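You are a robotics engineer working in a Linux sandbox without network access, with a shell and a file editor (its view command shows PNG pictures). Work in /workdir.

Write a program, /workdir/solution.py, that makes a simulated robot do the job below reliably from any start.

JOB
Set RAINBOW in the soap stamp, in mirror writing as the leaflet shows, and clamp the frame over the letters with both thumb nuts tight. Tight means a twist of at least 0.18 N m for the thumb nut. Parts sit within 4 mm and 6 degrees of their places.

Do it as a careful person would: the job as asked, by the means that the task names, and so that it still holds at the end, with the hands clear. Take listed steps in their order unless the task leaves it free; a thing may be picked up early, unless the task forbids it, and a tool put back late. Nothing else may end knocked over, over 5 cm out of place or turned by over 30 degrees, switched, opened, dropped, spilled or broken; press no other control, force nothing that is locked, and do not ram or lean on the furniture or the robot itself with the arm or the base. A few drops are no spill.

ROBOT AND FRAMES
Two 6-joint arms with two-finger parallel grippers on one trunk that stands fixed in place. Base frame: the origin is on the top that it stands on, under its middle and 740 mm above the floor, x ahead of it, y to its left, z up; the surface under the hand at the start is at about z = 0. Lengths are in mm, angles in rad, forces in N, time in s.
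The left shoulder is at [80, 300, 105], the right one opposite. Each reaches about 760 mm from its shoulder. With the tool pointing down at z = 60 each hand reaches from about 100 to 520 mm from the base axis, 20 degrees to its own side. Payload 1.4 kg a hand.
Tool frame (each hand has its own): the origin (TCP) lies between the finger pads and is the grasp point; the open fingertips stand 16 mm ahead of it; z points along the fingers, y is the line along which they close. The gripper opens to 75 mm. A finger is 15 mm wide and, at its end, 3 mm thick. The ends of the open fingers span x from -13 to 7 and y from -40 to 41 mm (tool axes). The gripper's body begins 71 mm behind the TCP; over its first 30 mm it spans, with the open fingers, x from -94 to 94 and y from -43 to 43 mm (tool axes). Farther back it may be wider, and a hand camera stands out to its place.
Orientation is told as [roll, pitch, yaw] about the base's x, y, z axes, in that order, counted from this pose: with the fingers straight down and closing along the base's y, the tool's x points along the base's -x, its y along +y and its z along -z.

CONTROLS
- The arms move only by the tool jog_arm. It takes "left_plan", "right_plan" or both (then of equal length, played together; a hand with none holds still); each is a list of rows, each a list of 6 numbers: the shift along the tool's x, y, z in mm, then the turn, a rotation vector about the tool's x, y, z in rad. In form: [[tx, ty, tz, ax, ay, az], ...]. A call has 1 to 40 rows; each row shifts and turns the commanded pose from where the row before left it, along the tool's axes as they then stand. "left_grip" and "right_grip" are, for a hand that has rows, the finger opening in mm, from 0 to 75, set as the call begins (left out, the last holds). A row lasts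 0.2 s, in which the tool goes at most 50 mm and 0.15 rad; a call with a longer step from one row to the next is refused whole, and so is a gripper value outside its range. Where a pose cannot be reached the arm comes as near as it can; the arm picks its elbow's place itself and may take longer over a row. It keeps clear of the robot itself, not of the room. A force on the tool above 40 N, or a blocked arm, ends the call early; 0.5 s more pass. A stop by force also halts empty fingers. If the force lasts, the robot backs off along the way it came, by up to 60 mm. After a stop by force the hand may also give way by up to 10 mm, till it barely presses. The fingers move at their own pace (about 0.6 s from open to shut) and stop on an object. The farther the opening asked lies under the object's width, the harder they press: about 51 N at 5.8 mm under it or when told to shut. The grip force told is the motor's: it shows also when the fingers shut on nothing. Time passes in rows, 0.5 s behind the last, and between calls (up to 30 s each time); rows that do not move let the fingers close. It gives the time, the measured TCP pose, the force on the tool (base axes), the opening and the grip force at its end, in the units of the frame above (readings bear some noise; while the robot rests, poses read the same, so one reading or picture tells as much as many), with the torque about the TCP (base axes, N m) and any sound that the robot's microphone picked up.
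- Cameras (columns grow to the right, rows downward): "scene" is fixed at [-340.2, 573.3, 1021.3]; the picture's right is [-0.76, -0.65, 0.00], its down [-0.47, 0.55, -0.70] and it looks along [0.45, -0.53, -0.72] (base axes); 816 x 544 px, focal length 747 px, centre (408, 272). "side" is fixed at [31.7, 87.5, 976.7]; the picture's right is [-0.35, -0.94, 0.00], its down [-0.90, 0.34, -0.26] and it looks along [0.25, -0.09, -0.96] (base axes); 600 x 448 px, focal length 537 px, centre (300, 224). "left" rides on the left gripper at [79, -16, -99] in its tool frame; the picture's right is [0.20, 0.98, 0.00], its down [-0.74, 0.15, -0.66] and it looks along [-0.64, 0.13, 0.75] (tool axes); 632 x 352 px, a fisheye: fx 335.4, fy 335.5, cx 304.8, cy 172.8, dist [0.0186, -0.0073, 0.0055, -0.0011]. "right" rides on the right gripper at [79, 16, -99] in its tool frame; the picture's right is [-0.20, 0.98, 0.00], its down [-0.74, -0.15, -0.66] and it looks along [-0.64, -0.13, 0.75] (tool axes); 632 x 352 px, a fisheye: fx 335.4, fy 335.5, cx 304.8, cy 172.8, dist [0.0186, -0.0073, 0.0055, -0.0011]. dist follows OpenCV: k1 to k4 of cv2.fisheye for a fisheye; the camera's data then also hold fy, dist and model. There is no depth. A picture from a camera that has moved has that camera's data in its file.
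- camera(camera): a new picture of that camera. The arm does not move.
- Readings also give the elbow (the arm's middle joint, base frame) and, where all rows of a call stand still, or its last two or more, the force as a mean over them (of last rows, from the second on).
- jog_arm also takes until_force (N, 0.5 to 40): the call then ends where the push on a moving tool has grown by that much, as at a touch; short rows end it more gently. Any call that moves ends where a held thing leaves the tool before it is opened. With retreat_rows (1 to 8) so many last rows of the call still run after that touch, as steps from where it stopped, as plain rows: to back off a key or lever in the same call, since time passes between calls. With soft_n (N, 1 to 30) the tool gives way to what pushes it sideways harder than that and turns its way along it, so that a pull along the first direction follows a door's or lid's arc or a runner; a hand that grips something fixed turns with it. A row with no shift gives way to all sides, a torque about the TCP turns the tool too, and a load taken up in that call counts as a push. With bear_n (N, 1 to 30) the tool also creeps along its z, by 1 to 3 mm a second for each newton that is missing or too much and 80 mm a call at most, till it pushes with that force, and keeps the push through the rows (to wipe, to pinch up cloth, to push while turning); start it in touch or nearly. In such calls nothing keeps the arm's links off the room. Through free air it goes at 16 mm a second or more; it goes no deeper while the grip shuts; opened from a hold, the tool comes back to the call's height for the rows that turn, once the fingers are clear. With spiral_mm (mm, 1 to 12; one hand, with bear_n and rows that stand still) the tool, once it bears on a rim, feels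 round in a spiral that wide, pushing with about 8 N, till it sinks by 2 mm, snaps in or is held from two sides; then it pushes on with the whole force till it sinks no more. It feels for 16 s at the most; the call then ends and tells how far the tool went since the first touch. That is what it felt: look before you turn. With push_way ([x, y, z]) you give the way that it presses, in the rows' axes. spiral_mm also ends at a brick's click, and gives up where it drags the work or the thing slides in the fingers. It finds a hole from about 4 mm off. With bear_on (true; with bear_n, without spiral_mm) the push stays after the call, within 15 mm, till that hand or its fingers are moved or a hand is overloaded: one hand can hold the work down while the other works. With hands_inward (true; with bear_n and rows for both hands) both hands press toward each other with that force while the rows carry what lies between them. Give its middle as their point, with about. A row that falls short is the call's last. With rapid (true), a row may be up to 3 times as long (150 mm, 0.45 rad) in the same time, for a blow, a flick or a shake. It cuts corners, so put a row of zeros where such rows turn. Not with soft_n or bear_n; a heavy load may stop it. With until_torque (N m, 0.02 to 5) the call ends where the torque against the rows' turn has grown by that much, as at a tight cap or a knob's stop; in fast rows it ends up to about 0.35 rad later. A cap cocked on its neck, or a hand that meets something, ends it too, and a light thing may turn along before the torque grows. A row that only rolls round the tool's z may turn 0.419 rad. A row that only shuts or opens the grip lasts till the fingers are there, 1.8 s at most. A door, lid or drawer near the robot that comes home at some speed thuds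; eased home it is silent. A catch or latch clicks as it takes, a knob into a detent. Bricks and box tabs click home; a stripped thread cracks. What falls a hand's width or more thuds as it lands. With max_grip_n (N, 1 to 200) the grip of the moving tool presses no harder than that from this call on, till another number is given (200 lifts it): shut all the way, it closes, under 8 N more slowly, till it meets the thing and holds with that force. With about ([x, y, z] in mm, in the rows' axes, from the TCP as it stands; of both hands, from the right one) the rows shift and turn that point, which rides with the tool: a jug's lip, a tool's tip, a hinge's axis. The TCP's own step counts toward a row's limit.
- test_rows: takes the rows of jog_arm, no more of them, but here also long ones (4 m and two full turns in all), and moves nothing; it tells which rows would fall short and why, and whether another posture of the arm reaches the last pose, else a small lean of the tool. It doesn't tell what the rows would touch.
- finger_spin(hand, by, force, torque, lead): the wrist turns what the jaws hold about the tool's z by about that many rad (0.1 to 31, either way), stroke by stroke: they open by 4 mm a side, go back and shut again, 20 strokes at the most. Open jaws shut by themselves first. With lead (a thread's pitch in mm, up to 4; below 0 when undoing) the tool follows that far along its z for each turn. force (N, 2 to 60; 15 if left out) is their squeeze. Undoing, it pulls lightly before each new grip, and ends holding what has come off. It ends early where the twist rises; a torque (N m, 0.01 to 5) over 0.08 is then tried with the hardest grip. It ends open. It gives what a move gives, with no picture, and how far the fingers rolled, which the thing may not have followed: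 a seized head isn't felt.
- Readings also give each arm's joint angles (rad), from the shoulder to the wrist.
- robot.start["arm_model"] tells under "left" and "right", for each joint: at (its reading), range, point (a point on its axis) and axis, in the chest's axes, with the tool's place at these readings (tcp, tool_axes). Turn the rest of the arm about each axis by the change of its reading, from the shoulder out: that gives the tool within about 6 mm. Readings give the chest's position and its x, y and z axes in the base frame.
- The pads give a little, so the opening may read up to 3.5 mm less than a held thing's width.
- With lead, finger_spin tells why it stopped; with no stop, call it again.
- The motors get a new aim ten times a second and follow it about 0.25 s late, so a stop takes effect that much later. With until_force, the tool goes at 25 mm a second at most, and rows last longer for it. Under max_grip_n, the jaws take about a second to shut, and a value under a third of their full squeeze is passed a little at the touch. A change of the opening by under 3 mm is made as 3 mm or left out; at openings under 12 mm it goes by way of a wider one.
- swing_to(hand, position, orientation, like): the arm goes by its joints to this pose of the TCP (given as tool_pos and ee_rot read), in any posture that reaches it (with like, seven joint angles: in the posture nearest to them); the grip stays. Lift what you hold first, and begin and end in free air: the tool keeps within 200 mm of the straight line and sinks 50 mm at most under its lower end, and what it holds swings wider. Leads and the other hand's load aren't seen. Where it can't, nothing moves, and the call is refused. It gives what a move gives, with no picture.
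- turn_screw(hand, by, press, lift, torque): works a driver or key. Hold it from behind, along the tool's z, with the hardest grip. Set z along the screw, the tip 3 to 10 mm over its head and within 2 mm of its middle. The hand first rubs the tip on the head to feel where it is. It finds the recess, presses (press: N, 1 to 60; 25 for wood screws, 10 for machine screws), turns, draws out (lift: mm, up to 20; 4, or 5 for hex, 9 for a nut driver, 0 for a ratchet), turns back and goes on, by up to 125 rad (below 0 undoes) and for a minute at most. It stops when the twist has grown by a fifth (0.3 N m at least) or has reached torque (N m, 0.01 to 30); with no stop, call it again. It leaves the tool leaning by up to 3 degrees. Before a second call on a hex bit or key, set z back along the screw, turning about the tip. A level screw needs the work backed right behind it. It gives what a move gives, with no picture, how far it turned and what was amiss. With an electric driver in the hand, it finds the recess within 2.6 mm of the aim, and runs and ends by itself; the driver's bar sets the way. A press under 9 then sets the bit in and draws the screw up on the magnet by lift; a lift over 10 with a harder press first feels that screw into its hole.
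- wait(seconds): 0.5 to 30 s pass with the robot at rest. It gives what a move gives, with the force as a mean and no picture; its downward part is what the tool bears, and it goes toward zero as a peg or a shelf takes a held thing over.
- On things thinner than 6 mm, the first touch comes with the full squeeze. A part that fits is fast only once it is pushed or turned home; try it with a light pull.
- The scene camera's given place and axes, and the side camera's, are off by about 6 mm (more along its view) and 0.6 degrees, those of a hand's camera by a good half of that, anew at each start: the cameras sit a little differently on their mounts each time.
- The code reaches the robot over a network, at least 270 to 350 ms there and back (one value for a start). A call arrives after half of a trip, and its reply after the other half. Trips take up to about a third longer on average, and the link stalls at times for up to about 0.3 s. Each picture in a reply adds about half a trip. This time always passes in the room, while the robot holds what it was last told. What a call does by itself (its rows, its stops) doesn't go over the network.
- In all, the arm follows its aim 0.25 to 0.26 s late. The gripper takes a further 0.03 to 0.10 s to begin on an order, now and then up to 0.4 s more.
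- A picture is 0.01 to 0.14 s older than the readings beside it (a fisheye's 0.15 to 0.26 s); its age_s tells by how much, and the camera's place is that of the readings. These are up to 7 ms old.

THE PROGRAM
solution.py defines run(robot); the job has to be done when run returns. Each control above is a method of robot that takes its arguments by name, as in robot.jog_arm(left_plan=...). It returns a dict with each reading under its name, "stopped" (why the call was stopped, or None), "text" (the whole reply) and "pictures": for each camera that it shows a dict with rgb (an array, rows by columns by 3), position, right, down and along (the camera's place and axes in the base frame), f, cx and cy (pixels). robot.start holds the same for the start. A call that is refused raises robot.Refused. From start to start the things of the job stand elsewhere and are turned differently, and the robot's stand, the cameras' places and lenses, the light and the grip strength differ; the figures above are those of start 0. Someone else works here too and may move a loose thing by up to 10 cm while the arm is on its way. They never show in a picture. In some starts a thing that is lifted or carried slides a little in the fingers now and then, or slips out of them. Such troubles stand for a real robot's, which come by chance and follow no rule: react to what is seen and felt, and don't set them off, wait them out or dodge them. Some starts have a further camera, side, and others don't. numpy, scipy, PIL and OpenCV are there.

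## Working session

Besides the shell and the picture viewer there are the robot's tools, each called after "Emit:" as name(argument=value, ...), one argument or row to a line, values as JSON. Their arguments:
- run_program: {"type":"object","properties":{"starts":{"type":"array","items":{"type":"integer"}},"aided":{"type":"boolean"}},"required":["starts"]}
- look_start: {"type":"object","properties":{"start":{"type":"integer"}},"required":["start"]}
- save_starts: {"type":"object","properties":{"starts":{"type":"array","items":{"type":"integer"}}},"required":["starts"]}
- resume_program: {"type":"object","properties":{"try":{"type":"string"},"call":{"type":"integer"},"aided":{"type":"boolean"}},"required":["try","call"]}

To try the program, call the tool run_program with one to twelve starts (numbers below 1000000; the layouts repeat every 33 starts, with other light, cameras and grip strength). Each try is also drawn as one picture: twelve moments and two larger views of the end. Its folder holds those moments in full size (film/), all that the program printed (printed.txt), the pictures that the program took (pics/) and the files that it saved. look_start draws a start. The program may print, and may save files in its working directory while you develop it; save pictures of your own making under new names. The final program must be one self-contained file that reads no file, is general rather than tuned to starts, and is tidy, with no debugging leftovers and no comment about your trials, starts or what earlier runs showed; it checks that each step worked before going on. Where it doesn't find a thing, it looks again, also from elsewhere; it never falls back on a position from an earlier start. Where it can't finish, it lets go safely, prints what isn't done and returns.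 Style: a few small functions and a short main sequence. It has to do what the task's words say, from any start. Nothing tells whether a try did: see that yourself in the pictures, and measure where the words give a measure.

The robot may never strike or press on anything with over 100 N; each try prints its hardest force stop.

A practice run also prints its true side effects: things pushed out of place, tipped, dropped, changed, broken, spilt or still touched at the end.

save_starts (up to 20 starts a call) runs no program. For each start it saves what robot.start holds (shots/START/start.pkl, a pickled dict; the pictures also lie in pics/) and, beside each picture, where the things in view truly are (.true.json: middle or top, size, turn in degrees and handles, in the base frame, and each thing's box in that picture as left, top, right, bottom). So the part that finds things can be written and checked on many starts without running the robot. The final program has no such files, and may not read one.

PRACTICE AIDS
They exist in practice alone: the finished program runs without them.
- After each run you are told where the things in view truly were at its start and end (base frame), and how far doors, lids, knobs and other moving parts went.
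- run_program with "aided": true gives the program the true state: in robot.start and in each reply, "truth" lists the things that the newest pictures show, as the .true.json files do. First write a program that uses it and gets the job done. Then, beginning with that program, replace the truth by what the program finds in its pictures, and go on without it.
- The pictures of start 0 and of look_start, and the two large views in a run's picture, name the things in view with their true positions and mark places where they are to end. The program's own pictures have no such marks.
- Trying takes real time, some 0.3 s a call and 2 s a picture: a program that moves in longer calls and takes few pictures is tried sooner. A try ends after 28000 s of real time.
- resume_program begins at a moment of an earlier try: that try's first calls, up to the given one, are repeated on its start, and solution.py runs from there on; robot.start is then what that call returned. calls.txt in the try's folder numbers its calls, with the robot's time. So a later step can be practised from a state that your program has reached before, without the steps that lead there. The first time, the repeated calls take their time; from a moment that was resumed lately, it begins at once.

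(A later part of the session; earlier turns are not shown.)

Emit:
run_program(
  starts=[200,201,202,203,204,205,206,207,208,209,210,211],
)

```text
start 200: the program ran to its end; ended at 2056 s after 727 calls; force stops 0; side effects: none; picture: runs/055_start200/film.png
truly, at the start (base frame, mm): red letter block middle [364.0, -42.0, 15.0], turned -80.0 degrees; orange letter block middle [304.0, -267.0, 15.0], turned 179.0 degrees; yellow letter block middle [343.0, 53.0, 15.0], turned -113.0 degrees; green letter block middle [257.0, 135.0, 15.0], turned -4.0 degrees; teal letter block middle [342.0, -132.0, 15.0], turned 92.0 degrees; blue letter block middle [175.0, 253.0, 15.0], turned 110.0 degrees; purple letter block middle [150.0, 135.0, 15.0], turned -117.0 degrees; clamp frame middle [244.0, -204.0, 4.0], turned -4.0 degrees; thumb nut middle [94.0, -12.0, 6.0], turned -155.0 degrees; thumb nut middle [25.0, 99.0, 6.0], turned -125.0 degrees; red soap arch middle [248.0, -342.0, 27.0], turned -86.0 degrees; stamp leaflet middle [508.0, -26.0, 133.0], turned -92.0 degrees; letter rack middle [265.0, -40.0, 6.0], turned -90.0 degrees; green soap arch middle [163.0, -358.0, 17.0], turned -94.0 degrees; rainbow leaflet middle [479.0, -500.0, 133.0], turned -90.0 degrees; soap stamp body middle [167.0, -40.0, 20.0], turned -90.0 degrees
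truly, at the end (base frame, mm): red letter block middle [167.0, -81.0, 30.0], turned -90.0 degrees; orange letter block middle [167.0, -67.0, 30.0], turned -90.0 degrees; yellow letter block middle [167.0, -55.0, 30.0], turned -90.0 degrees; green letter block middle [167.0, -43.0, 30.0], turned -90.0 degrees; teal letter block middle [167.0, -30.0, 30.0], turned -90.0 degrees; blue letter block middle [167.0, -16.0, 30.0], turned -90.0 degrees; purple letter block middle [168.0, -1.0, 30.0], turned -91.0 degrees; clamp frame middle [168.0, -40.0, 27.0], turned 89.0 degrees; thumb nut middle [168.0, 49.0, 37.0], turned -159.0 degrees; thumb nut middle [166.0, -127.0, 36.0], turned 159.0 degrees; rainbow mould middle [190.0, -500.0, 20.0], turned -90.0 degrees; yellow soap arch middle [305.0, -500.0, 20.0], turned -93.0 degrees; green soap arch middle [163.0, -358.0, 17.0], turned -94.0 degrees; blue soap arch middle [165.0, -640.0, 13.0], turned -85.0 degrees; red soap arch middle [248.0, -342.0, 27.0], turned -86.0 degrees; orange soap arch middle [250.0, -655.0, 24.0], turned -87.0 degrees
RAINBOW is set and clamped.

start 201: the program ran to its end; ended at 2280 s after 843 calls; force stops 0; side effects: none; picture: runs/055_start201/film.png
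truly, at the start (base frame, mm): red letter block middle [367.0, -333.0, 15.0], turned 3.0 degrees; orange letter block middle [176.0, 139.0, 15.0], turned -89.0 degrees; yellow letter block middle [157.0, -221.0, 15.0], turned 131.0 degrees; green letter block middle [387.0, 57.0, 15.0], turned -99.0 degrees; teal letter block middle [220.0, 190.0, 15.0], turned -120.0 degrees; blue letter block middle [420.0, -68.0, 15.0], turned 7.0 degrees; purple letter block middle [338.0, 127.0, 15.0], turned 51.0 degrees; clamp frame middle [308.0, -208.0, 4.0], turned 2.0 degrees; thumb nut middle [147.0, 32.0, 6.0], turned -16.0 degrees; thumb nut middle [86.0, 66.0, 6.0], turned 24.0 degrees; red soap arch middle [298.0, -342.0, 27.0], turned -86.0 degrees; green soap arch middle [213.0, -358.0, 17.0], turned -94.0 degrees; yellow soap arch middle [355.0, -500.0, 20.0], turned -93.0 degrees; rainbow leaflet middle [529.0, -500.0, 133.0], turned -90.0 degrees; rainbow mould middle [240.0, -500.0, 20.0], turned -90.0 degrees; letter rack middle [315.0, -40.0, 6.0], turned -90.0 degrees
truly, at the end (base frame, mm): red letter block middle [217.0, -81.0, 30.0], turned -91.0 degrees; orange letter block middle [217.0, -68.0, 30.0], turned -91.0 degrees; yellow letter block middle [217.0, -56.0, 30.0], turned 90.0 degrees; green letter block middle [217.0, -43.0, 30.0], turned 90.0 degrees; teal letter block middle [217.0, -30.0, 30.0], turned -90.0 degrees; blue letter block middle [217.0, -16.0, 30.0], turned 90.0 degrees; purple letter block middle [218.0, -1.0, 30.0], turned -90.0 degrees; clamp frame middle [218.0, -41.0, 27.0], turned 89.0 degrees; thumb nut middle [216.0, -129.0, 36.0], turned 22.0 degrees; thumb nut middle [218.0, 47.0, 37.0], turned -127.0 degrees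; rainbow mould middle [240.0, -500.0, 20.0], turned -90.0 degrees; green soap arch middle [213.0, -358.0, 17.0], turned -94.0 degrees; blue soap arch middle [215.0, -640.0, 13.0], turned -85.0 degrees; yellow soap arch middle [355.0, -500.0, 20.0], turned -93.0 degrees; red soap arch middle [298.0, -342.0, 27.0], turned -86.0 degrees; orange soap arch middle [300.0, -655.0, 24.0], turned -87.0 degrees
RAINBOW is set and clamped.

start 202: the program ran to its end; ended at 3492 s after 1372 calls; force stops 0; side effects: none; picture: runs/055_start202/film.png
truly, at the start (base frame, mm): red letter block middle [378.0, -351.0, 15.0], turned 62.0 degrees; orange letter block middle [116.0, 128.0, 15.0], turned 113.0 degrees; yellow letter block middle [60.0, -112.0, 15.0], turned 144.0 degrees; green letter block middle [204.0, 5.0, 15.0], turned 103.0 degrees; teal letter block middle [396.0, -185.0, 15.0], turned -169.0 degrees; blue letter block middle [204.0, -359.0, 15.0], turned 133.0 degrees; purple letter block middle [336.0, 87.0, 15.0], turned -54.0 degrees; clamp frame middle [231.0, -296.0, 4.0], turned 5.0 degrees; thumb nut middle [388.0, -87.0, 6.0], turned 129.0 degrees; thumb nut middle [12.0, -77.0, 6.0], turned 85.0 degrees; red soap arch middle [298.0, -442.0, 27.0], turned -86.0 degrees; stamp leaflet middle [532.0, -129.0, 133.0], turned -91.0 degrees; letter rack middle [315.0, -140.0, 6.0], turned -90.0 degrees; soap stamp body middle [217.0, -140.0, 20.0], turned -90.0 degrees; green soap arch middle [213.0, -458.0, 17.0], turned -94.0 degrees; yellow soap arch middle [355.0, -600.0, 20.0], turned -93.0 degrees
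truly, at the end (base frame, mm): red letter block middle [216.0, -181.0, 31.0], turned -91.0 degrees; orange letter block middle [216.0, -168.0, 31.0], turned -91.0 degrees; yellow letter block middle [216.0, -156.0, 31.0], turned -91.0 degrees; green letter block middle [216.0, -144.0, 31.0], turned 89.0 degrees; teal letter block middle [217.0, -130.0, 30.0], turned -91.0 degrees; blue letter block middle [217.0, -117.0, 30.0], turned -91.0 degrees; purple letter block middle [217.0, -101.0, 30.0], turned -91.0 degrees; clamp frame middle [216.0, -138.0, 27.0], turned 89.0 degrees; thumb nut middle [216.0, -227.0, 38.0], turned 80.0 degrees; thumb nut middle [218.0, -51.0, 36.0], turned 126.0 degrees; green soap arch middle [213.0, -458.0, 17.0], turned -94.0 degrees; red soap arch middle [298.0, -442.0, 27.0], turned -86.0 degrees; rainbow mould middle [240.0, -600.0, 20.0], turned -90.0 degrees; yellow soap arch middle [355.0, -600.0, 20.0], turned -93.0 degrees; blue soap arch middle [215.0, -740.0, 13.0], turned -85.0 degrees; orange soap arch middle [300.0, -755.0, 24.0], turned -87.0 degrees
Trying again: the right arm was stopped: stopped in row 8 (right hand): the held thing left the tool; the commanded pose is now the measured one.
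Trying again: nut 2 is not where it was.
Trying again: nut 2 is not where it was.
Not done: tightening the nuts (the thumb nuts do not get tight).

start 203: the program ran to its end; ended at 2416 s after 839 calls; force stops 0; side effects: none; picture: runs/055_start203/film.png
truly, at the start (base frame, mm): red letter block middle [421.0, -98.0, 15.0], turned -47.0 degrees; orange letter block middle [117.0, 219.0, 15.0], turned -17.0 degrees; yellow letter block middle [297.0, 318.0, 15.0], turned -131.0 degrees; green letter block middle [363.0, 246.0, 15.0], turned 127.0 degrees; teal letter block middle [425.0, 67.0, 15.0], turned -152.0 degrees; blue letter block middle [269.0, -159.0, 15.0], turned -94.0 degrees; purple letter block middle [385.0, 144.0, 15.0], turned 19.0 degrees; clamp frame middle [211.0, -92.0, 4.0], turned 2.0 degrees; thumb nut middle [301.0, 200.0, 6.0], turned -28.0 degrees; thumb nut middle [179.0, 292.0, 6.0], turned -167.0 degrees; red soap arch middle [298.0, -242.0, 27.0], turned -86.0 degrees; yellow soap arch middle [355.0, -400.0, 20.0], turned -93.0 degrees; rainbow leaflet middle [529.0, -400.0, 133.0], turned -90.0 degrees; green soap arch middle [213.0, -258.0, 17.0], turned -94.0 degrees; rainbow mould middle [240.0, -400.0, 20.0], turned -90.0 degrees; stamp leaflet middle [575.0, 83.0, 133.0], turned -91.0 degrees
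truly, at the end (base frame, mm): red letter block middle [216.0, 19.0, 30.0], turned -91.0 degrees; orange letter block middle [216.0, 33.0, 30.0], turned -91.0 degrees; yellow letter block middle [217.0, 45.0, 30.0], turned -91.0 degrees; green letter block middle [217.0, 57.0, 30.0], turned 89.0 degrees; teal letter block middle [217.0, 70.0, 30.0], turned -91.0 degrees; blue letter block middle [217.0, 84.0, 30.0], turned -91.0 degrees; purple letter block middle [217.0, 99.0, 30.0], turned -91.0 degrees; clamp frame middle [216.0, 61.0, 27.0], turned 89.0 degrees; thumb nut middle [218.0, 148.0, 37.0], turned -112.0 degrees; thumb nut middle [216.0, -28.0, 37.0], turned -10.0 degrees; blue soap arch middle [215.0, -540.0, 13.0], turned -85.0 degrees; rainbow mould middle [240.0, -400.0, 20.0], turned -90.0 degrees; orange soap arch middle [300.0, -555.0, 24.0], turned -87.0 degrees; yellow soap arch middle [355.0, -400.0, 20.0], turned -93.0 degrees; green soap arch middle [213.0, -258.0, 17.0], turned -94.0 degrees; red soap arch middle [298.0, -242.0, 27.0], turned -86.0 degrees
Trying again: the left arm was stopped: out of reach.
Trying again: nut 2 is not where it was.
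RAINBOW is set and clamped.

start 204: the program ran to its end; ended at 3485 s after 1368 calls; force stops 0; side effects: none; picture: runs/055_start204/film.png
truly, at the start (base frame, mm): red letter block middle [314.0, -248.0, 15.0], turned -68.0 degrees; orange letter block middle [79.0, 53.0, 15.0], turned -126.0 degrees; yellow letter block middle [207.0, 122.0, 15.0], turned -120.0 degrees; green letter block middle [382.0, -90.0, 15.0], turned 80.0 degrees; teal letter block middle [385.0, 33.0, 15.0], turned 146.0 degrees; blue letter block middle [379.0, -232.0, 15.0], turned 88.0 degrees; purple letter block middle [366.0, 113.0, 15.0], turned -134.0 degrees; clamp frame middle [318.0, -299.0, 4.0], turned -2.0 degrees; thumb nut middle [387.0, -42.0, 6.0], turned 58.0 degrees; thumb nut middle [156.0, 137.0, 6.0], turned 15.0 degrees; red soap arch middle [298.0, -392.0, 27.0], turned -86.0 degrees; green soap arch middle [213.0, -408.0, 17.0], turned -94.0 degrees; letter rack middle [315.0, -90.0, 6.0], turned -90.0 degrees; yellow soap arch middle [355.0, -550.0, 20.0], turned -93.0 degrees; rainbow leaflet middle [529.0, -550.0, 133.0], turned -90.0 degrees; stamp leaflet middle [537.0, 35.0, 133.0], turned -90.0 degrees
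truly, at the end (base frame, mm): red letter block middle [216.0, -132.0, 31.0], turned -91.0 degrees; orange letter block middle [216.0, -118.0, 31.0], turned -91.0 degrees; yellow letter block middle [216.0, -106.0, 31.0], turned -91.0 degrees; green letter block middle [216.0, -94.0, 31.0], turned 89.0 degrees; teal letter block middle [217.0, -81.0, 30.0], turned -91.0 degrees; blue letter block middle [217.0, -68.0, 30.0], turned 89.0 degrees; purple letter block middle [217.0, -52.0, 30.0], turned -91.0 degrees; clamp frame middle [216.0, -89.0, 27.0], turned 89.0 degrees; thumb nut middle [216.0, -177.0, 38.0], turned 14.0 degrees; thumb nut middle [218.0, -2.0, 36.0], turned 116.0 degrees; green soap arch middle [213.0, -408.0, 17.0], turned -94.0 degrees; rainbow mould middle [240.0, -550.0, 20.0], turned -90.0 degrees; red soap arch middle [298.0, -392.0, 27.0], turned -86.0 degrees; yellow soap arch middle [355.0, -550.0, 20.0], turned -93.0 degrees; blue soap arch middle [215.0, -690.0, 13.0], turned -85.0 degrees; orange soap arch middle [300.0, -705.0, 24.0], turned -87.0 degrees
Trying again: the right arm was stopped: stopped in row 9 (right hand): the held thing left the tool; the commanded pose is now the measured one.
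Not done: tightening the nuts (the thumb nuts do not get tight).

start 205: the program ran to its end; ended at 3697 s after 1397 calls; force stops 0; side effects: none; picture: runs/055_start205/film.png
truly, at the start (base frame, mm): red letter block middle [350.0, -160.0, 7.0], turned 123.0 degrees; orange letter block middle [387.0, 115.0, 15.0], turned 38.0 degrees; yellow letter block middle [379.0, -99.0, 15.0], turned 52.0 degrees; green letter block middle [271.0, 174.0, 15.0], turned 107.0 degrees; teal letter block middle [232.0, -290.0, 15.0], turned -86.0 degrees; blue letter block middle [276.0, 120.0, 15.0], turned -108.0 degrees; purple letter block middle [144.0, 66.0, 15.0], turned -161.0 degrees; clamp frame middle [244.0, -204.0, 4.0], turned -3.0 degrees; thumb nut middle [72.0, 88.0, 6.0], turned -35.0 degrees; thumb nut middle [143.0, 146.0, 6.0], turned 91.0 degrees; red soap arch middle [298.0, -342.0, 27.0], turned -86.0 degrees; green soap arch middle [213.0, -358.0, 17.0], turned -94.0 degrees; yellow soap arch middle [355.0, -500.0, 20.0], turned -93.0 degrees; rainbow leaflet middle [529.0, -500.0, 133.0], turned -90.0 degrees; rainbow mould middle [240.0, -500.0, 20.0], turned -90.0 degrees; letter rack middle [315.0, -40.0, 6.0], turned -90.0 degrees
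truly, at the end (base frame, mm): red letter block middle [217.0, -81.0, 30.0], turned -91.0 degrees; orange letter block middle [217.0, -67.0, 30.0], turned -91.0 degrees; yellow letter block middle [217.0, -55.0, 30.0], turned 89.0 degrees; green letter block middle [217.0, -43.0, 30.0], turned 89.0 degrees; teal letter block middle [218.0, -30.0, 31.0], turned -91.0 degrees; blue letter block middle [218.0, -16.0, 31.0], turned -91.0 degrees; purple letter block middle [218.0, -1.0, 31.0], turned -91.0 degrees; clamp frame middle [218.0, -42.0, 27.0], turned 89.0 degrees; thumb nut middle [218.0, 47.0, 38.0], turned -57.0 degrees; thumb nut middle [216.0, -129.0, 36.0], turned -84.0 degrees; rainbow mould middle [240.0, -500.0, 20.0], turned -90.0 degrees; green soap arch middle [213.0, -358.0, 17.0], turned -94.0 degrees; blue soap arch middle [215.0, -640.0, 13.0], turned -85.0 degrees; yellow soap arch middle [355.0, -500.0, 20.0], turned -93.0 degrees; red soap arch middle [298.0, -342.0, 27.0], turned -86.0 degrees; orange soap arch middle [300.0, -655.0, 24.0], turned -87.0 degrees
Trying again: R is not where it was.
Trying again: the left arm was stopped: stopped in row 9 (left hand): the held thing left the tool; the commanded pose is now the measured one.
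Not done: tightening the nuts (the thumb nuts do not get tight).

start 206: the program ran to its end; ended at 1839 s after 683 calls; force stops 0; side effects: none; picture: runs/055_start206/film.png
truly, at the start (base frame, mm): red letter block middle [287.0, -229.0, 15.0], turned 114.0 degrees; orange letter block middle [223.0, 103.0, 15.0], turned -94.0 degrees; yellow letter block middle [116.0, -162.0, 15.0], turned 87.0 degrees; green letter block middle [114.0, 93.0, 15.0], turned 104.0 degrees; teal letter block middle [378.0, -178.0, 15.0], turned 164.0 degrees; blue letter block middle [269.0, -111.0, 15.0], turned -156.0 degrees; purple letter block middle [214.0, 18.0, 15.0], turned -52.0 degrees; clamp frame middle [228.0, -322.0, 4.0], turned 5.0 degrees; thumb nut middle [135.0, -47.0, 6.0], turned 167.0 degrees; thumb nut middle [379.0, -76.0, 6.0], turned -5.0 degrees; stamp leaflet middle [531.0, -155.0, 133.0], turned -94.0 degrees; red soap arch middle [298.0, -442.0, 27.0], turned -86.0 degrees; letter rack middle [322.0, -124.0, 6.0], turned -88.0 degrees; soap stamp body middle [217.0, -140.0, 20.0], turned -90.0 degrees; green soap arch middle [213.0, -458.0, 17.0], turned -94.0 degrees; yellow soap arch middle [355.0, -600.0, 20.0], turned -93.0 degrees
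truly, at the end (base frame, mm): red letter block middle [217.0, -181.0, 30.0], turned -90.0 degrees; orange letter block middle [217.0, -168.0, 30.0], turned -91.0 degrees; yellow letter block middle [217.0, -156.0, 30.0], turned 89.0 degrees; green letter block middle [217.0, -144.0, 30.0], turned 89.0 degrees; teal letter block middle [217.0, -130.0, 30.0], turned -91.0 degrees; blue letter block middle [217.0, -117.0, 30.0], turned -91.0 degrees; purple letter block middle [218.0, -101.0, 30.0], turned -91.0 degrees; clamp frame middle [218.0, -140.0, 27.0], turned 89.0 degrees; thumb nut middle [218.0, -52.0, 37.0], turned 111.0 degrees; thumb nut middle [216.0, -228.0, 36.0], turned -158.0 degrees; green soap arch middle [213.0, -458.0, 17.0], turned -94.0 degrees; red soap arch middle [298.0, -442.0, 27.0], turned -86.0 degrees; rainbow mould middle [240.0, -600.0, 20.0], turned -90.0 degrees; yellow soap arch middle [355.0, -600.0, 20.0], turned -93.0 degrees; blue soap arch middle [215.0, -740.0, 13.0], turned -85.0 degrees; orange soap arch middle [300.0, -755.0, 24.0], turned -87.0 degrees
RAINBOW is set and clamped.

start 207: the program ran to its end; ended at 2149 s after 793 calls; force stops 0; side effects: none; picture: runs/055_start207/film.png
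truly, at the start (base frame, mm): red letter block middle [321.0, -270.0, 18.0], turned 102.0 degrees; orange letter block middle [390.0, -2.0, 15.0], turned 28.0 degrees; yellow letter block middle [260.0, 143.0, 15.0], turned -55.0 degrees; green letter block middle [137.0, -18.0, 15.0], turned -32.0 degrees; teal letter block middle [275.0, 95.0, 15.0], turned -153.0 degrees; blue letter block middle [297.0, -14.0, 15.0], turned -82.0 degrees; purple letter block middle [167.0, 213.0, 15.0], turned 130.0 degrees; clamp frame middle [258.0, -217.0, 4.0], turned -16.0 degrees; thumb nut middle [65.0, 80.0, 6.0], turned -94.0 degrees; thumb nut middle [207.0, 121.0, 6.0], turned -30.0 degrees; red soap arch middle [298.0, -342.0, 27.0], turned -86.0 degrees; green soap arch middle [213.0, -358.0, 17.0], turned -94.0 degrees; yellow soap arch middle [355.0, -500.0, 20.0], turned -93.0 degrees; rainbow leaflet middle [529.0, -500.0, 133.0], turned -90.0 degrees; stamp leaflet middle [523.0, 33.0, 133.0], turned -92.0 degrees; rainbow mould middle [240.0, -500.0, 20.0], turned -90.0 degrees
truly, at the end (base frame, mm): red letter block middle [217.0, -81.0, 30.0], turned -91.0 degrees; orange letter block middle [217.0, -68.0, 30.0], turned -91.0 degrees; yellow letter block middle [217.0, -56.0, 30.0], turned -91.0 degrees; green letter block middle [217.0, -43.0, 30.0], turned 90.0 degrees; teal letter block middle [217.0, -30.0, 30.0], turned -90.0 degrees; blue letter block middle [217.0, -16.0, 30.0], turned -90.0 degrees; purple letter block middle [218.0, -1.0, 30.0], turned -90.0 degrees; clamp frame middle [218.0, -40.0, 27.0], turned 89.0 degrees; thumb nut middle [218.0, 48.0, 37.0], turned -35.0 degrees; thumb nut middle [216.0, -128.0, 36.0], turned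 140.0 degrees; rainbow mould middle [240.0, -500.0, 20.0], turned -90.0 degrees; green soap arch middle [213.0, -358.0, 17.0], turned -94.0 degrees; yellow soap arch middle [355.0, -500.0, 20.0], turned -93.0 degrees; red soap arch middle [298.0, -342.0, 27.0], turned -86.0 degrees; blue soap arch middle [215.0, -640.0, 13.0], turned -85.0 degrees; orange soap arch middle [300.0, -655.0, 24.0], turned -87.0 degrees
RAINBOW is set and clamped.

start 208: the program ran to its end; ended at 2372 s after 874 calls; force stops 0; side effects: none; picture: runs/055_start208/film.png
truly, at the start (base frame, mm): red letter block middle [367.0, 99.0, 15.0], turned 170.0 degrees; orange letter block middle [381.0, -264.0, 15.0], turned -123.0 degrees; yellow letter block middle [83.0, 146.0, 15.0], turned 173.0 degrees; green letter block middle [386.0, -108.0, 15.0], turned -72.0 degrees; teal letter block middle [155.0, -110.0, 15.0], turned 76.0 degrees; blue letter block middle [418.0, 135.0, 15.0], turned -173.0 degrees; purple letter block middle [250.0, 141.0, 15.0], turned -125.0 degrees; clamp frame middle [290.0, -212.0, 4.0], turned 0.0 degrees; thumb nut middle [382.0, 8.0, 6.0], turned -34.0 degrees; thumb nut middle [151.0, 257.0, 6.0], turned -10.0 degrees; red soap arch middle [298.0, -342.0, 27.0], turned -86.0 degrees; green soap arch middle [213.0, -358.0, 17.0], turned -94.0 degrees; yellow soap arch middle [355.0, -500.0, 20.0], turned -93.0 degrees; rainbow leaflet middle [529.0, -500.0, 133.0], turned -90.0 degrees; rainbow mould middle [240.0, -500.0, 20.0], turned -90.0 degrees; letter rack middle [315.0, -40.0, 6.0], turned -90.0 degrees
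truly, at the end (base frame, mm): red letter block middle [217.0, -81.0, 30.0], turned -91.0 degrees; orange letter block middle [217.0, -67.0, 30.0], turned -91.0 degrees; yellow letter block middle [217.0, -55.0, 30.0], turned -91.0 degrees; green letter block middle [217.0, -43.0, 30.0], turned -91.0 degrees; teal letter block middle [217.0, -30.0, 30.0], turned -91.0 degrees; blue letter block middle [217.0, -16.0, 30.0], turned -91.0 degrees; purple letter block middle [218.0, 0.0, 30.0], turned -91.0 degrees; clamp frame middle [218.0, -39.0, 27.0], turned 89.0 degrees; thumb nut middle [216.0, -127.0, 36.0], turned -173.0 degrees; thumb nut middle [218.0, 49.0, 37.0], turned -70.0 degrees; rainbow mould middle [240.0, -500.0, 20.0], turned -90.0 degrees; green soap arch middle [213.0, -358.0, 17.0], turned -94.0 degrees; red soap arch middle [298.0, -342.0, 27.0], turned -86.0 degrees; yellow soap arch middle [355.0, -500.0, 20.0], turned -93.0 degrees; blue soap arch middle [215.0, -640.0, 13.0], turned -85.0 degrees; orange soap arch middle [300.0, -655.0, 24.0], turned -87.0 degrees
Trying again: the right arm was stopped: out of reach.
Trying again: the right arm was stopped: out of reach.
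RAINBOW is set and clamped.

start 209: the program ran to its end; ended at 2565 s after 979 calls; force stops 0; side effects: none; picture: runs/055_start209/film.png
truly, at the start (base frame, mm): red letter block middle [328.0, 45.0, 15.0], turned -128.0 degrees; orange letter block middle [217.0, 19.0, 15.0], turned 33.0 degrees; yellow letter block middle [266.0, -105.0, 10.0], turned 102.0 degrees; green letter block middle [286.0, 207.0, 15.0], turned 27.0 degrees; teal letter block middle [115.0, -164.0, 15.0], turned 46.0 degrees; blue letter block middle [116.0, 217.0, 15.0], turned 104.0 degrees; purple letter block middle [330.0, -130.0, 9.0], turned 119.0 degrees; clamp frame middle [250.0, -105.0, 4.0], turned 12.0 degrees; thumb nut middle [321.0, 252.0, 6.0], turned 90.0 degrees; thumb nut middle [81.0, 35.0, 6.0], turned 48.0 degrees; red soap arch middle [248.0, -242.0, 27.0], turned -86.0 degrees; rainbow leaflet middle [485.0, -398.0, 133.0], turned -91.0 degrees; stamp leaflet middle [497.0, 111.0, 133.0], turned -95.0 degrees; yellow soap arch middle [305.0, -400.0, 20.0], turned -93.0 degrees; green soap arch middle [163.0, -258.0, 17.0], turned -94.0 degrees; rainbow mould middle [190.0, -400.0, 20.0], turned -90.0 degrees
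truly, at the end (base frame, mm): red letter block middle [166.0, 18.0, 30.0], turned -90.0 degrees; orange letter block middle [166.0, 31.0, 30.0], turned -90.0 degrees; yellow letter block middle [166.0, 43.0, 30.0], turned 90.0 degrees; green letter block middle [166.0, 55.0, 30.0], turned 89.0 degrees; teal letter block middle [167.0, 69.0, 30.0], turned -91.0 degrees; blue letter block middle [167.0, 82.0, 30.0], turned 89.0 degrees; purple letter block middle [167.0, 99.0, 30.0], turned -91.0 degrees; clamp frame middle [166.0, 61.0, 27.0], turned 89.0 degrees; thumb nut middle [168.0, 148.0, 37.0], turned 25.0 degrees; thumb nut middle [166.0, -28.0, 37.0], turned 86.0 degrees; blue soap arch middle [165.0, -540.0, 13.0], turned -85.0 degrees; orange soap arch middle [250.0, -555.0, 24.0], turned -87.0 degrees; rainbow mould middle [190.0, -400.0, 20.0], turned -90.0 degrees; yellow soap arch middle [305.0, -400.0, 20.0], turned -93.0 degrees; green soap arch middle [163.0, -258.0, 17.0], turned -94.0 degrees; red soap arch middle [248.0, -242.0, 27.0], turned -86.0 degrees
RAINBOW is set and clamped.

start 210: the program ran to its end; ended at 2391 s after 844 calls; force stops 0; side effects: none; picture: runs/055_start210/film.png
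truly, at the start (base frame, mm): red letter block middle [261.0, 174.0, 15.0], turned 157.0 degrees; orange letter block middle [401.0, -174.0, 15.0], turned -46.0 degrees; yellow letter block middle [240.0, 106.0, 15.0], turned -111.0 degrees; green letter block middle [388.0, -27.0, 15.0], turned -72.0 degrees; teal letter block middle [403.0, -126.0, 15.0], turned -2.0 degrees; blue letter block middle [294.0, 105.0, 15.0], turned 104.0 degrees; purple letter block middle [377.0, 89.0, 15.0], turned -53.0 degrees; clamp frame middle [273.0, -275.0, 4.0], turned 174.0 degrees; thumb nut middle [151.0, -177.0, 6.0], turned -13.0 degrees; thumb nut middle [253.0, 60.0, 6.0], turned -157.0 degrees; red soap arch middle [298.0, -392.0, 27.0], turned -86.0 degrees; green soap arch middle [213.0, -408.0, 17.0], turned -94.0 degrees; letter rack middle [315.0, -90.0, 6.0], turned -90.0 degrees; stamp leaflet middle [563.0, -98.0, 133.0], turned -87.0 degrees; yellow soap arch middle [355.0, -550.0, 20.0], turned -93.0 degrees; rainbow leaflet middle [529.0, -550.0, 133.0], turned -90.0 degrees
truly, at the end (base frame, mm): red letter block middle [217.0, -131.0, 30.0], turned -90.0 degrees; orange letter block middle [217.0, -118.0, 30.0], turned -90.0 degrees; yellow letter block middle [217.0, -106.0, 30.0], turned -90.0 degrees; green letter block middle [217.0, -93.0, 30.0], turned -90.0 degrees; teal letter block middle [217.0, -80.0, 30.0], turned -91.0 degrees; blue letter block middle [217.0, -66.0, 30.0], turned 89.0 degrees; purple letter block middle [218.0, -51.0, 30.0], turned -91.0 degrees; clamp frame middle [218.0, -89.0, 27.0], turned -91.0 degrees; thumb nut middle [218.0, -1.0, 37.0], turned -114.0 degrees; thumb nut middle [216.0, -177.0, 36.0],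 turned 25.0 degrees; green soap arch middle [213.0, -408.0, 17.0], turned -94.0 degrees; rainbow mould middle [240.0, -550.0, 20.0], turned -90.0 degrees; red soap arch middle [298.0, -392.0, 27.0], turned -86.0 degrees; yellow soap arch middle [355.0, -550.0, 20.0], turned -93.0 degrees; blue soap arch middle [215.0, -690.0, 13.0], turned -85.0 degrees; orange soap arch middle [300.0, -705.0, 24.0], turned -87.0 degrees
Trying again: R is not where it was.
Trying again: the stamp is not where it was.
Trying again: the stamp is not where it was.
Trying again: I is not where it was.
Trying again: nut 2 is not where it was.
RAINBOW is set and clamped.

start 211: the program ran to its end; ended at 2017 s after 727 calls; force stops 0; side effects: none; picture: runs/055_start211/film.png
truly, at the start (base frame, mm): red letter block middle [365.0, -31.0, 15.0], turned 39.0 degrees; orange letter block middle [161.0, 127.0, 15.0], turned -3.0 degrees; yellow letter block middle [283.0, -273.0, 15.0], turned -51.0 degrees; green letter block middle [363.0, -249.0, 15.0], turned -79.0 degrees; teal letter block middle [44.0, -96.0, 15.0], turned -90.0 degrees; blue letter block middle [248.0, 104.0, 15.0], turned 6.0 degrees; purple letter block middle [308.0, 123.0, 15.0], turned 42.0 degrees; clamp frame middle [298.0, -331.0, 4.0], turned 14.0 degrees; thumb nut middle [297.0, 13.0, 6.0], turned 119.0 degrees; thumb nut middle [152.0, -61.0, 6.0], turned 154.0 degrees; red soap arch middle [298.0, -442.0, 27.0], turned -86.0 degrees; letter rack middle [315.0, -140.0, 6.0], turned -90.0 degrees; soap stamp body middle [217.0, -140.0, 20.0], turned -90.0 degrees; stamp leaflet middle [506.0, -41.0, 133.0], turned -88.0 degrees; green soap arch middle [213.0,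 -458.0, 17.0], turned -94.0 degrees; yellow soap arch middle [355.0, -600.0, 20.0], turned -93.0 degrees
truly, at the end (base frame, mm): red letter block middle [217.0, -181.0, 30.0], turned -91.0 degrees; orange letter block middle [217.0, -167.0, 30.0], turned -91.0 degrees; yellow letter block middle [217.0, -155.0, 30.0], turned 89.0 degrees; green letter block middle [217.0, -143.0, 30.0], turned 89.0 degrees; teal letter block middle [217.0, -130.0, 30.0], turned -91.0 degrees; blue letter block middle [217.0, -116.0, 30.0], turned 89.0 degrees; purple letter block middle [218.0, -100.0, 30.0], turned -91.0 degrees; clamp frame middle [218.0, -140.0, 27.0], turned 89.0 degrees; thumb nut middle [216.0, -227.0, 36.0], turned -55.0 degrees; thumb nut middle [218.0, -51.0, 37.0], turned -165.0 degrees; green soap arch middle [213.0, -458.0, 17.0], turned -94.0 degrees; red soap arch middle [298.0, -442.0, 27.0], turned -86.0 degrees; rainbow mould middle [240.0, -600.0, 20.0], turned -90.0 degrees; yellow soap arch middle [355.0, -600.0, 20.0], turned -93.0 degrees; blue soap arch middle [215.0, -740.0, 13.0], turned -85.0 degrees; orange soap arch middle [300.0, -755.0, 24.0], turned -87.0 degrees
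RAINBOW is set and clamped.
```

```bash
cd /workdir/runs; ls 055_start202 055_start204 055_start204/film; ls 055_start204/pics | wc -l; head -5 055_start204/calls.txt; wc -l 055_start204/calls.txt; grep -n -i -E "stop|left the|crack|click|thud" 055_start20[245]/calls.txt | head -30; tail -30 055_start204/calls.txt | cut -c1-300
```

```text
055_start202:
calls.txt
film
film.png
pics
printed.txt
solution.py

055_start204:
calls.txt
film
film.png
pics
printed.txt
solution.py

055_start204/film:
00_0s.png
01_73s.png
02_179s.png
03_295s.png
04_466s.png
05_901s.png
06_1113s.png
07_1533s.png
08_1893s.png
09_2338s.png
10_3186s.png
11_3485s.png
248
1 1.4 s jog_arm
2 2.4 s swing_to
3 2.8 s test_rows
4 10.6 s jog_arm
5 12.1 s jog_arm
1368 055_start204/calls.txt
1339 3409.5 s jog_arm
1340 3411.3 s jog_arm
1341 3413.1 s jog_arm
1342 3415.1 s jog_arm
1343 3417.4 s jog_arm
1344 3419.6 s jog_arm
1345 3421.8 s jog_arm
1346 3424.0 s jog_arm
1347 3426.3 s jog_arm
1348 3428.5 s jog_arm
1349 3430.7 s jog_arm
1350 3432.5 s jog_arm
1351 3435.4 s jog_arm
1352 3435.8 s test_rows
1353 3444.7 s jog_arm
1354 3447.7 s jog_arm
1355 3448.0 s camera
1356 3451.2 s jog_arm
1357 3452.6 s jog_arm
1358 3454.0 s jog_arm
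1359 3455.6 s jog_arm
1360 3457.1 s jog_arm
1361 3459.1 s jog_arm
1362 3461.9 s jog_arm
1363 3464.3 s jog_arm
1364 3466.6 s jog_arm
1365 3469.4 s jog_arm
1366 3469.8 s test_rows
1367 3478.6 s jog_arm
1368 3485.0 s jog_arm
```

View /workdir/runs/055_start204/film.png

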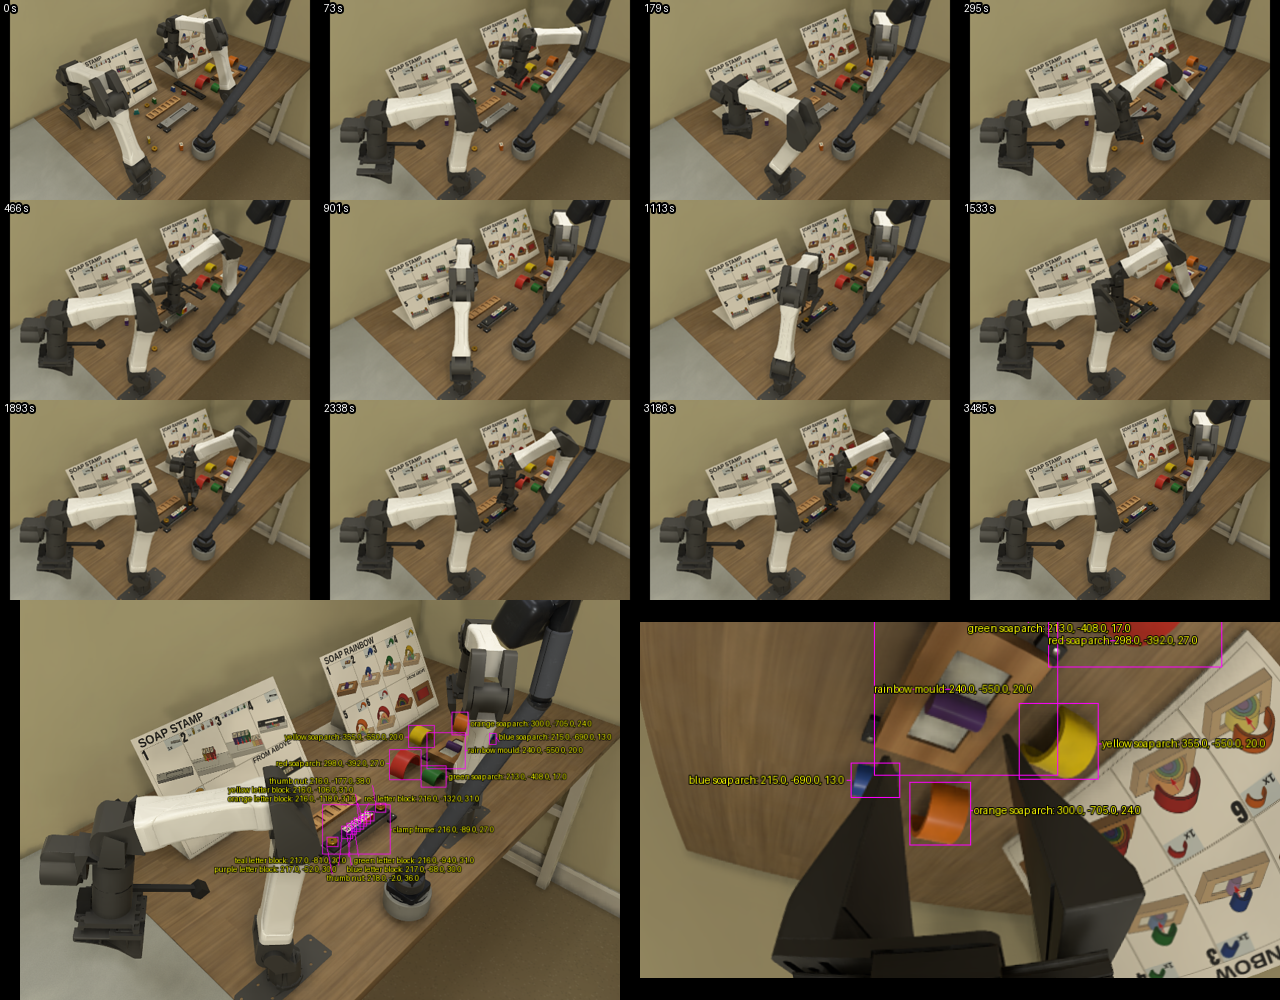

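```bash
cd /workdir/runs; ls 055_start204/pics | tail -130 | grep png | tr '\n' ' '; python - <<'EOF'
import glob,cv2,numpy as np
fs=sorted(glob.glob('/workdir/runs/055_start204/pics/*.png'),key=lambda f:int(f.split('/')[-1].split('_')[0]))
print(len(fs))
sel=fs[-6:]
ims=[cv2.imread(f) for f in sel]
cv2.imwrite('/workdir/w/m1.png',np.vstack([np.hstack(ims[i:i+2]) for i in range(0,6,2)]))
print(sel)
EOF
cat /workdir/w/build.sh; cat /workdir/src/z_debug.py
```

```text
189_right.png 202_right.png 204_right.png 214_right.png 217_right.png 232_right.png 234_right.png 244_right.png 247_right.png 260_right.png 262_right.png 272_right.png 279_left.png 288_left.png 292_left.png 300_right.png 313_right.png 315_right.png 324_right.png 327_right.png 331_right.png 342_right.png 344_right.png 349_right.png 355_right.png 358_right.png 379_left.png 388_right.png 402_right.png 406_right.png 409_right.png 422_right.png 424_right.png 437_right.png 444_left.png 456_left.png 458_left.png 470_left.png 478_right.png 489_right.png 501_right.png 516_right.png 529_right.png 543_right.png 557_right.png 567_right.png 582_right.png 594_right.png 609_right.png 623_right.png 638_right.png 652_right.png 667_right.png 693_right.png 723_right.png 751_right.png 780_right.png 810_right.png 840_right.png 870_right.png 888_right.png 916_right.png 928_right.png 959_right.png 971_right.png 124
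['/workdir/runs/055_start204/pics/1310_right.png', '/workdir/runs/055_start204/pics/1341_right.png', '/workdir/runs/055_start204/pics/1354_right.png', '/workdir/runs/055_start204/pics/1384_right.png', '/workdir/runs/055_start204/pics/1398_right.png', '/workdir/runs/055_start204/pics/1428_right.png']
cd /workdir; cat src/[a-z]_*.py > solution.py; python -c "import solution"


# ---------------------------------------------------------------- debug
import os, pickle, time
DBG = dict(n=0, calls=0, marks=[], out='.', txt=[])
import builtins
def dprint(*a):
    with open('dbg.txt', 'a') as f: builtins.print(*a, file=f)
np.set_printoptions(linewidth=200, suppress=True, precision=2)
def _dots(im, px, c, s, r=14):
    for p in px:
        if np.abs(p).max() < 3000: cv2.circle(im, (int(((p[0]+.5)*s-.5)*16), int(((p[1]+.5)*s-.5)*16)), r, c, -1, cv2.LINE_AA, 4)
def _img(view, s):
    im = view.rgb[..., ::-1]; im = 255 * (im / 255) ** .7
    return cv2.resize(im.astype(np.uint8), None, fx=s, fy=s, interpolation=cv2.INTER_CUBIC)
def _save(im, tag):
    os.makedirs(DBG['out'] + '/dbg', exist_ok=True); cv2.imwrite(f"{DBG['out']}/dbg/{DBG['n']:03d}_{tag}.jpg", im); DBG['n'] += 1
def show(t):
    M = t.pose(); return f"{t.name}:{t.middle().round(1)} yaw {np.degrees(np.arctan2(M[1,0],M[0,0])):.1f} tilt {np.degrees(np.arccos(M[2,2].clip(-1,1))):.1f}"
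def note(kind, *a, **k):
    if kind == 'track':
        view, thing, place, points, least = a; ok = not (k['fit'] < .3 or k['support'] < least or k['surprise'] > 30)
        DBG['marks'].append((view, view.project(carry(place, points)), ok))
        DBG['txt'].append(f"{thing.name}{'' if ok else '!!'} {k['fit']:.2f}m{merit(view, thing.shape, place[None])[0]:.2f}/{k['share']:.2f}/{k['support']:.2f}/{k['surprise']:.0f}")
    elif kind == 'letter':
        DBG['txt'].append(f"[{k['upright']:+.2f}]"); DBG.setdefault('letters', []).append((a[1].name, a[0].sample(a[0].project(carry(a[2] @ (HALF_TURN if k['upright'] < 0 else np.eye(4)), grid(np.arange(-10, 10.1, .25), np.arange(12, -12.1, -.25), [TALL])))).reshape(81, 97, 3).swapaxes(0, 1), k['upright']))
    elif kind == 'look':
        view, world, arm, wanted, seen = a; im = _img(view, 2)
        for v, px, ok in DBG['marks']:
            if v is view: _dots(im, px, (0, 255, 0) if ok else (0, 0, 255), 2)
        dprint(f"#{DBG['n']} c{DBG.get('calls')} look {arm.side[0]} {arm.tool()[:3,3].round()} {[t.name for t in wanted]}:", ' '.join(DBG['txt']).replace('0.', '.').replace('1.00', '1'))
        DBG.setdefault('views', []).append((DBG['calls'], arm.side, arm.aim.copy(), arm.opening))
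        _save(im, arm.side); DBG['marks'] = []; DBG['txt'] = []
    elif kind == 'lead':
        if a[2] > .38: DBG['txt'].append(f"?{a[0].name}{a[1][:2,3].round().astype(int).tolist()}{'' if a[1][2,2]>.9 else 'L'}{a[2]:.2f}".replace(', ', ','))
    elif kind == 'chart':
        if a[1] < 2: return
        w = a[0]; im = np.stack([128 + w.room * 3, 128 + w.votes * 60, 255 * (w.room > 0)], -1).clip(0, 255).astype(np.uint8)
        im = cv2.resize(im, None, fx=3, fy=3, interpolation=0)
        for t in w.standing(): _dots(im, (carry(t.pose(), t.shape.outline[:, 0])[:, 1::-1] - w.spots[0, 0, 1::-1]) / 4, (0, 0, 0), 3, 14)
        _save(im[::-1, ::-1], 'chart')
    else: dprint(kind, *a, *(f'{n}={v}' for n, v in k.items()))
np.set_printoptions(legacy='1.25')
class Tap:
    def __init__(s, robot): s.r = robot; s.start = robot.start; s.Refused = robot.Refused; s.log = [('start', {}, s.slim(robot.start))]; DBG['calls'] = 0
    def slim(s, r):
        r = dict(r)
        if r.get('pictures'): r['pictures'] = {c: dict(p, rgb=cv2.imencode('.png', p['rgb'])[1]) for c, p in r['pictures'].items()}
        return r
    def __getattr__(s, name):
        def call(**k):
            try: r = getattr(s.r, name)(**k)
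            except s.Refused as e: print('REFUSED', name, e); s.log.append((name, k, str(e))); raise
            s.log.append((name, k, s.slim(r))); DBG['calls'] += 1
            if r.get('stopped') or 'short' in r['text'] or 'leant' in r['text'] or name == 'finger_spin' or 'sound' in r['text'] or 'heard' in r['text'].lower(): dprint(f"   c{DBG['calls']} {name}:", r.get('stopped'), '|', ' '.join(l for l in r['text'].split('\n') if not l.startswith(('left', 'right', 'chest', 'time')))[:400])
            return r
        return call
_run = run
def run(robot):
    tap = Tap(robot); t = time.process_time()
    if 'resume' in DBG: tap.now = tap.start; tap.start = DBG['resume'][3]; DBG['calls'] = DBG['resume'][1]; tap.log = [('start', {}, tap.start)] * (DBG['calls'] + 1)
    try: _run(tap)
    finally:
        pickle.dump(tap.log, open('log.pkl', 'wb')); pickle.dump(DBG.get('letters'), open('letters.pkl', 'wb')); pickle.dump(DBG.get('views'), open('views.pkl', 'wb')); pickle.dump(DBG.get('plays'), open('plays.pkl', 'wb')); pickle.dump((DBG.get('states'), DBG.get('mounts')), open('states.pkl', 'wb')); import resource; print('cpu', round(time.process_time() - t), 'MB', resource.getrusage(0).ru_maxrss // 1024)
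def get_state(w):
    nm = lambda h: None if h is None else getattr(h, 'side', None) or h.name
    th = lambda t: {k: (nm(v) if k == 'holder' else v) for k, v in vars(t).items() if k not in ('shape', 'belief', 'sigma')}
    return pickle.loads(pickle.dumps(dict(x=w.belief.x, cov=w.belief.cov.astype(float), things=[th(t) for t in w.things], jaws=[th(a.jaws) for a in w.arms],
        arms=[{k: (nm(v) if k == 'held' else v) for k, v in vars(a).items() if k not in ('robot', 'belief', 'jaws', 'reply')} for a in w.arms])))
def set_state(w, s):
    s = pickle.loads(pickle.dumps(s)); by = {None: None, **{t.name: t for t in w.things}, **{a.side: a for a in w.arms}}
    w.belief.x, w.belief.cov = s['x'], s['cov']
    for t, d in zip(w.things + [a.jaws for a in w.arms], s['things'] + s['jaws']): vars(t).update(d); t.holder = by[d['holder']]
    for a, d in zip(w.arms, s['arms']): vars(a).update(d); a.held = by[d['held']]
    if 'votes' in s: w.votes = s['votes'].astype(float); w.room, w.tops = relief(s['room'] < 0)
_look, _mount = World.look, mount
def look(w, arm, *wanted):
    DBG.setdefault('states', []).append((DBG['n'], DBG['calls'], arm.side, [t.name for t in wanted], get_state(w)))
    return _look(w, arm, *wanted)
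World.look = look
def mount(w, thing, *a, **k):
    if 'resume' in DBG:
        if thing.name != DBG['resume'][0]: return
        set_state(w, DBG.pop('resume')[2])
    dprint('==== mount', thing.name, 'at call', DBG['calls'])
    DBG.setdefault('mounts', {})[thing.name] = DBG['calls'], dict(get_state(w), votes=w.votes.astype('f2'), room=w.room.astype('f2'))
    return _mount(w, thing, *a, **k)
_sweep = sweep
def sweep(*a):
    if 'resume' not in DBG: _sweep(*a)
def truth(world, arm, *names):
    r = world.robot.log[-1][2]
    return ' | '.join(f"{t['name'][:5]} {t['centre']} yaw {t['yaw']} t{t['tilt']}" for t in r.get('truth', []) if any(n in t['name'] for n in names) and norm(t['centre'] - arm.tool()[:3, 3]) < 130)
_play = Arm.play
def play(a, aims, **k):
    q0, aim0 = a.q, a.aim
    try: _play(a, aims, **k)
    finally: DBG.setdefault('plays', []).append((DBG['calls'], a.side, q0, aim0, np.array(aims), a.q, a.reply[a.side + '_contact_force'], k, a.reply['time_s']))
Arm.play = play
_absent = absent_letters
def absent_letters(w): return [] if 'resume' in DBG else _absent(w)
```

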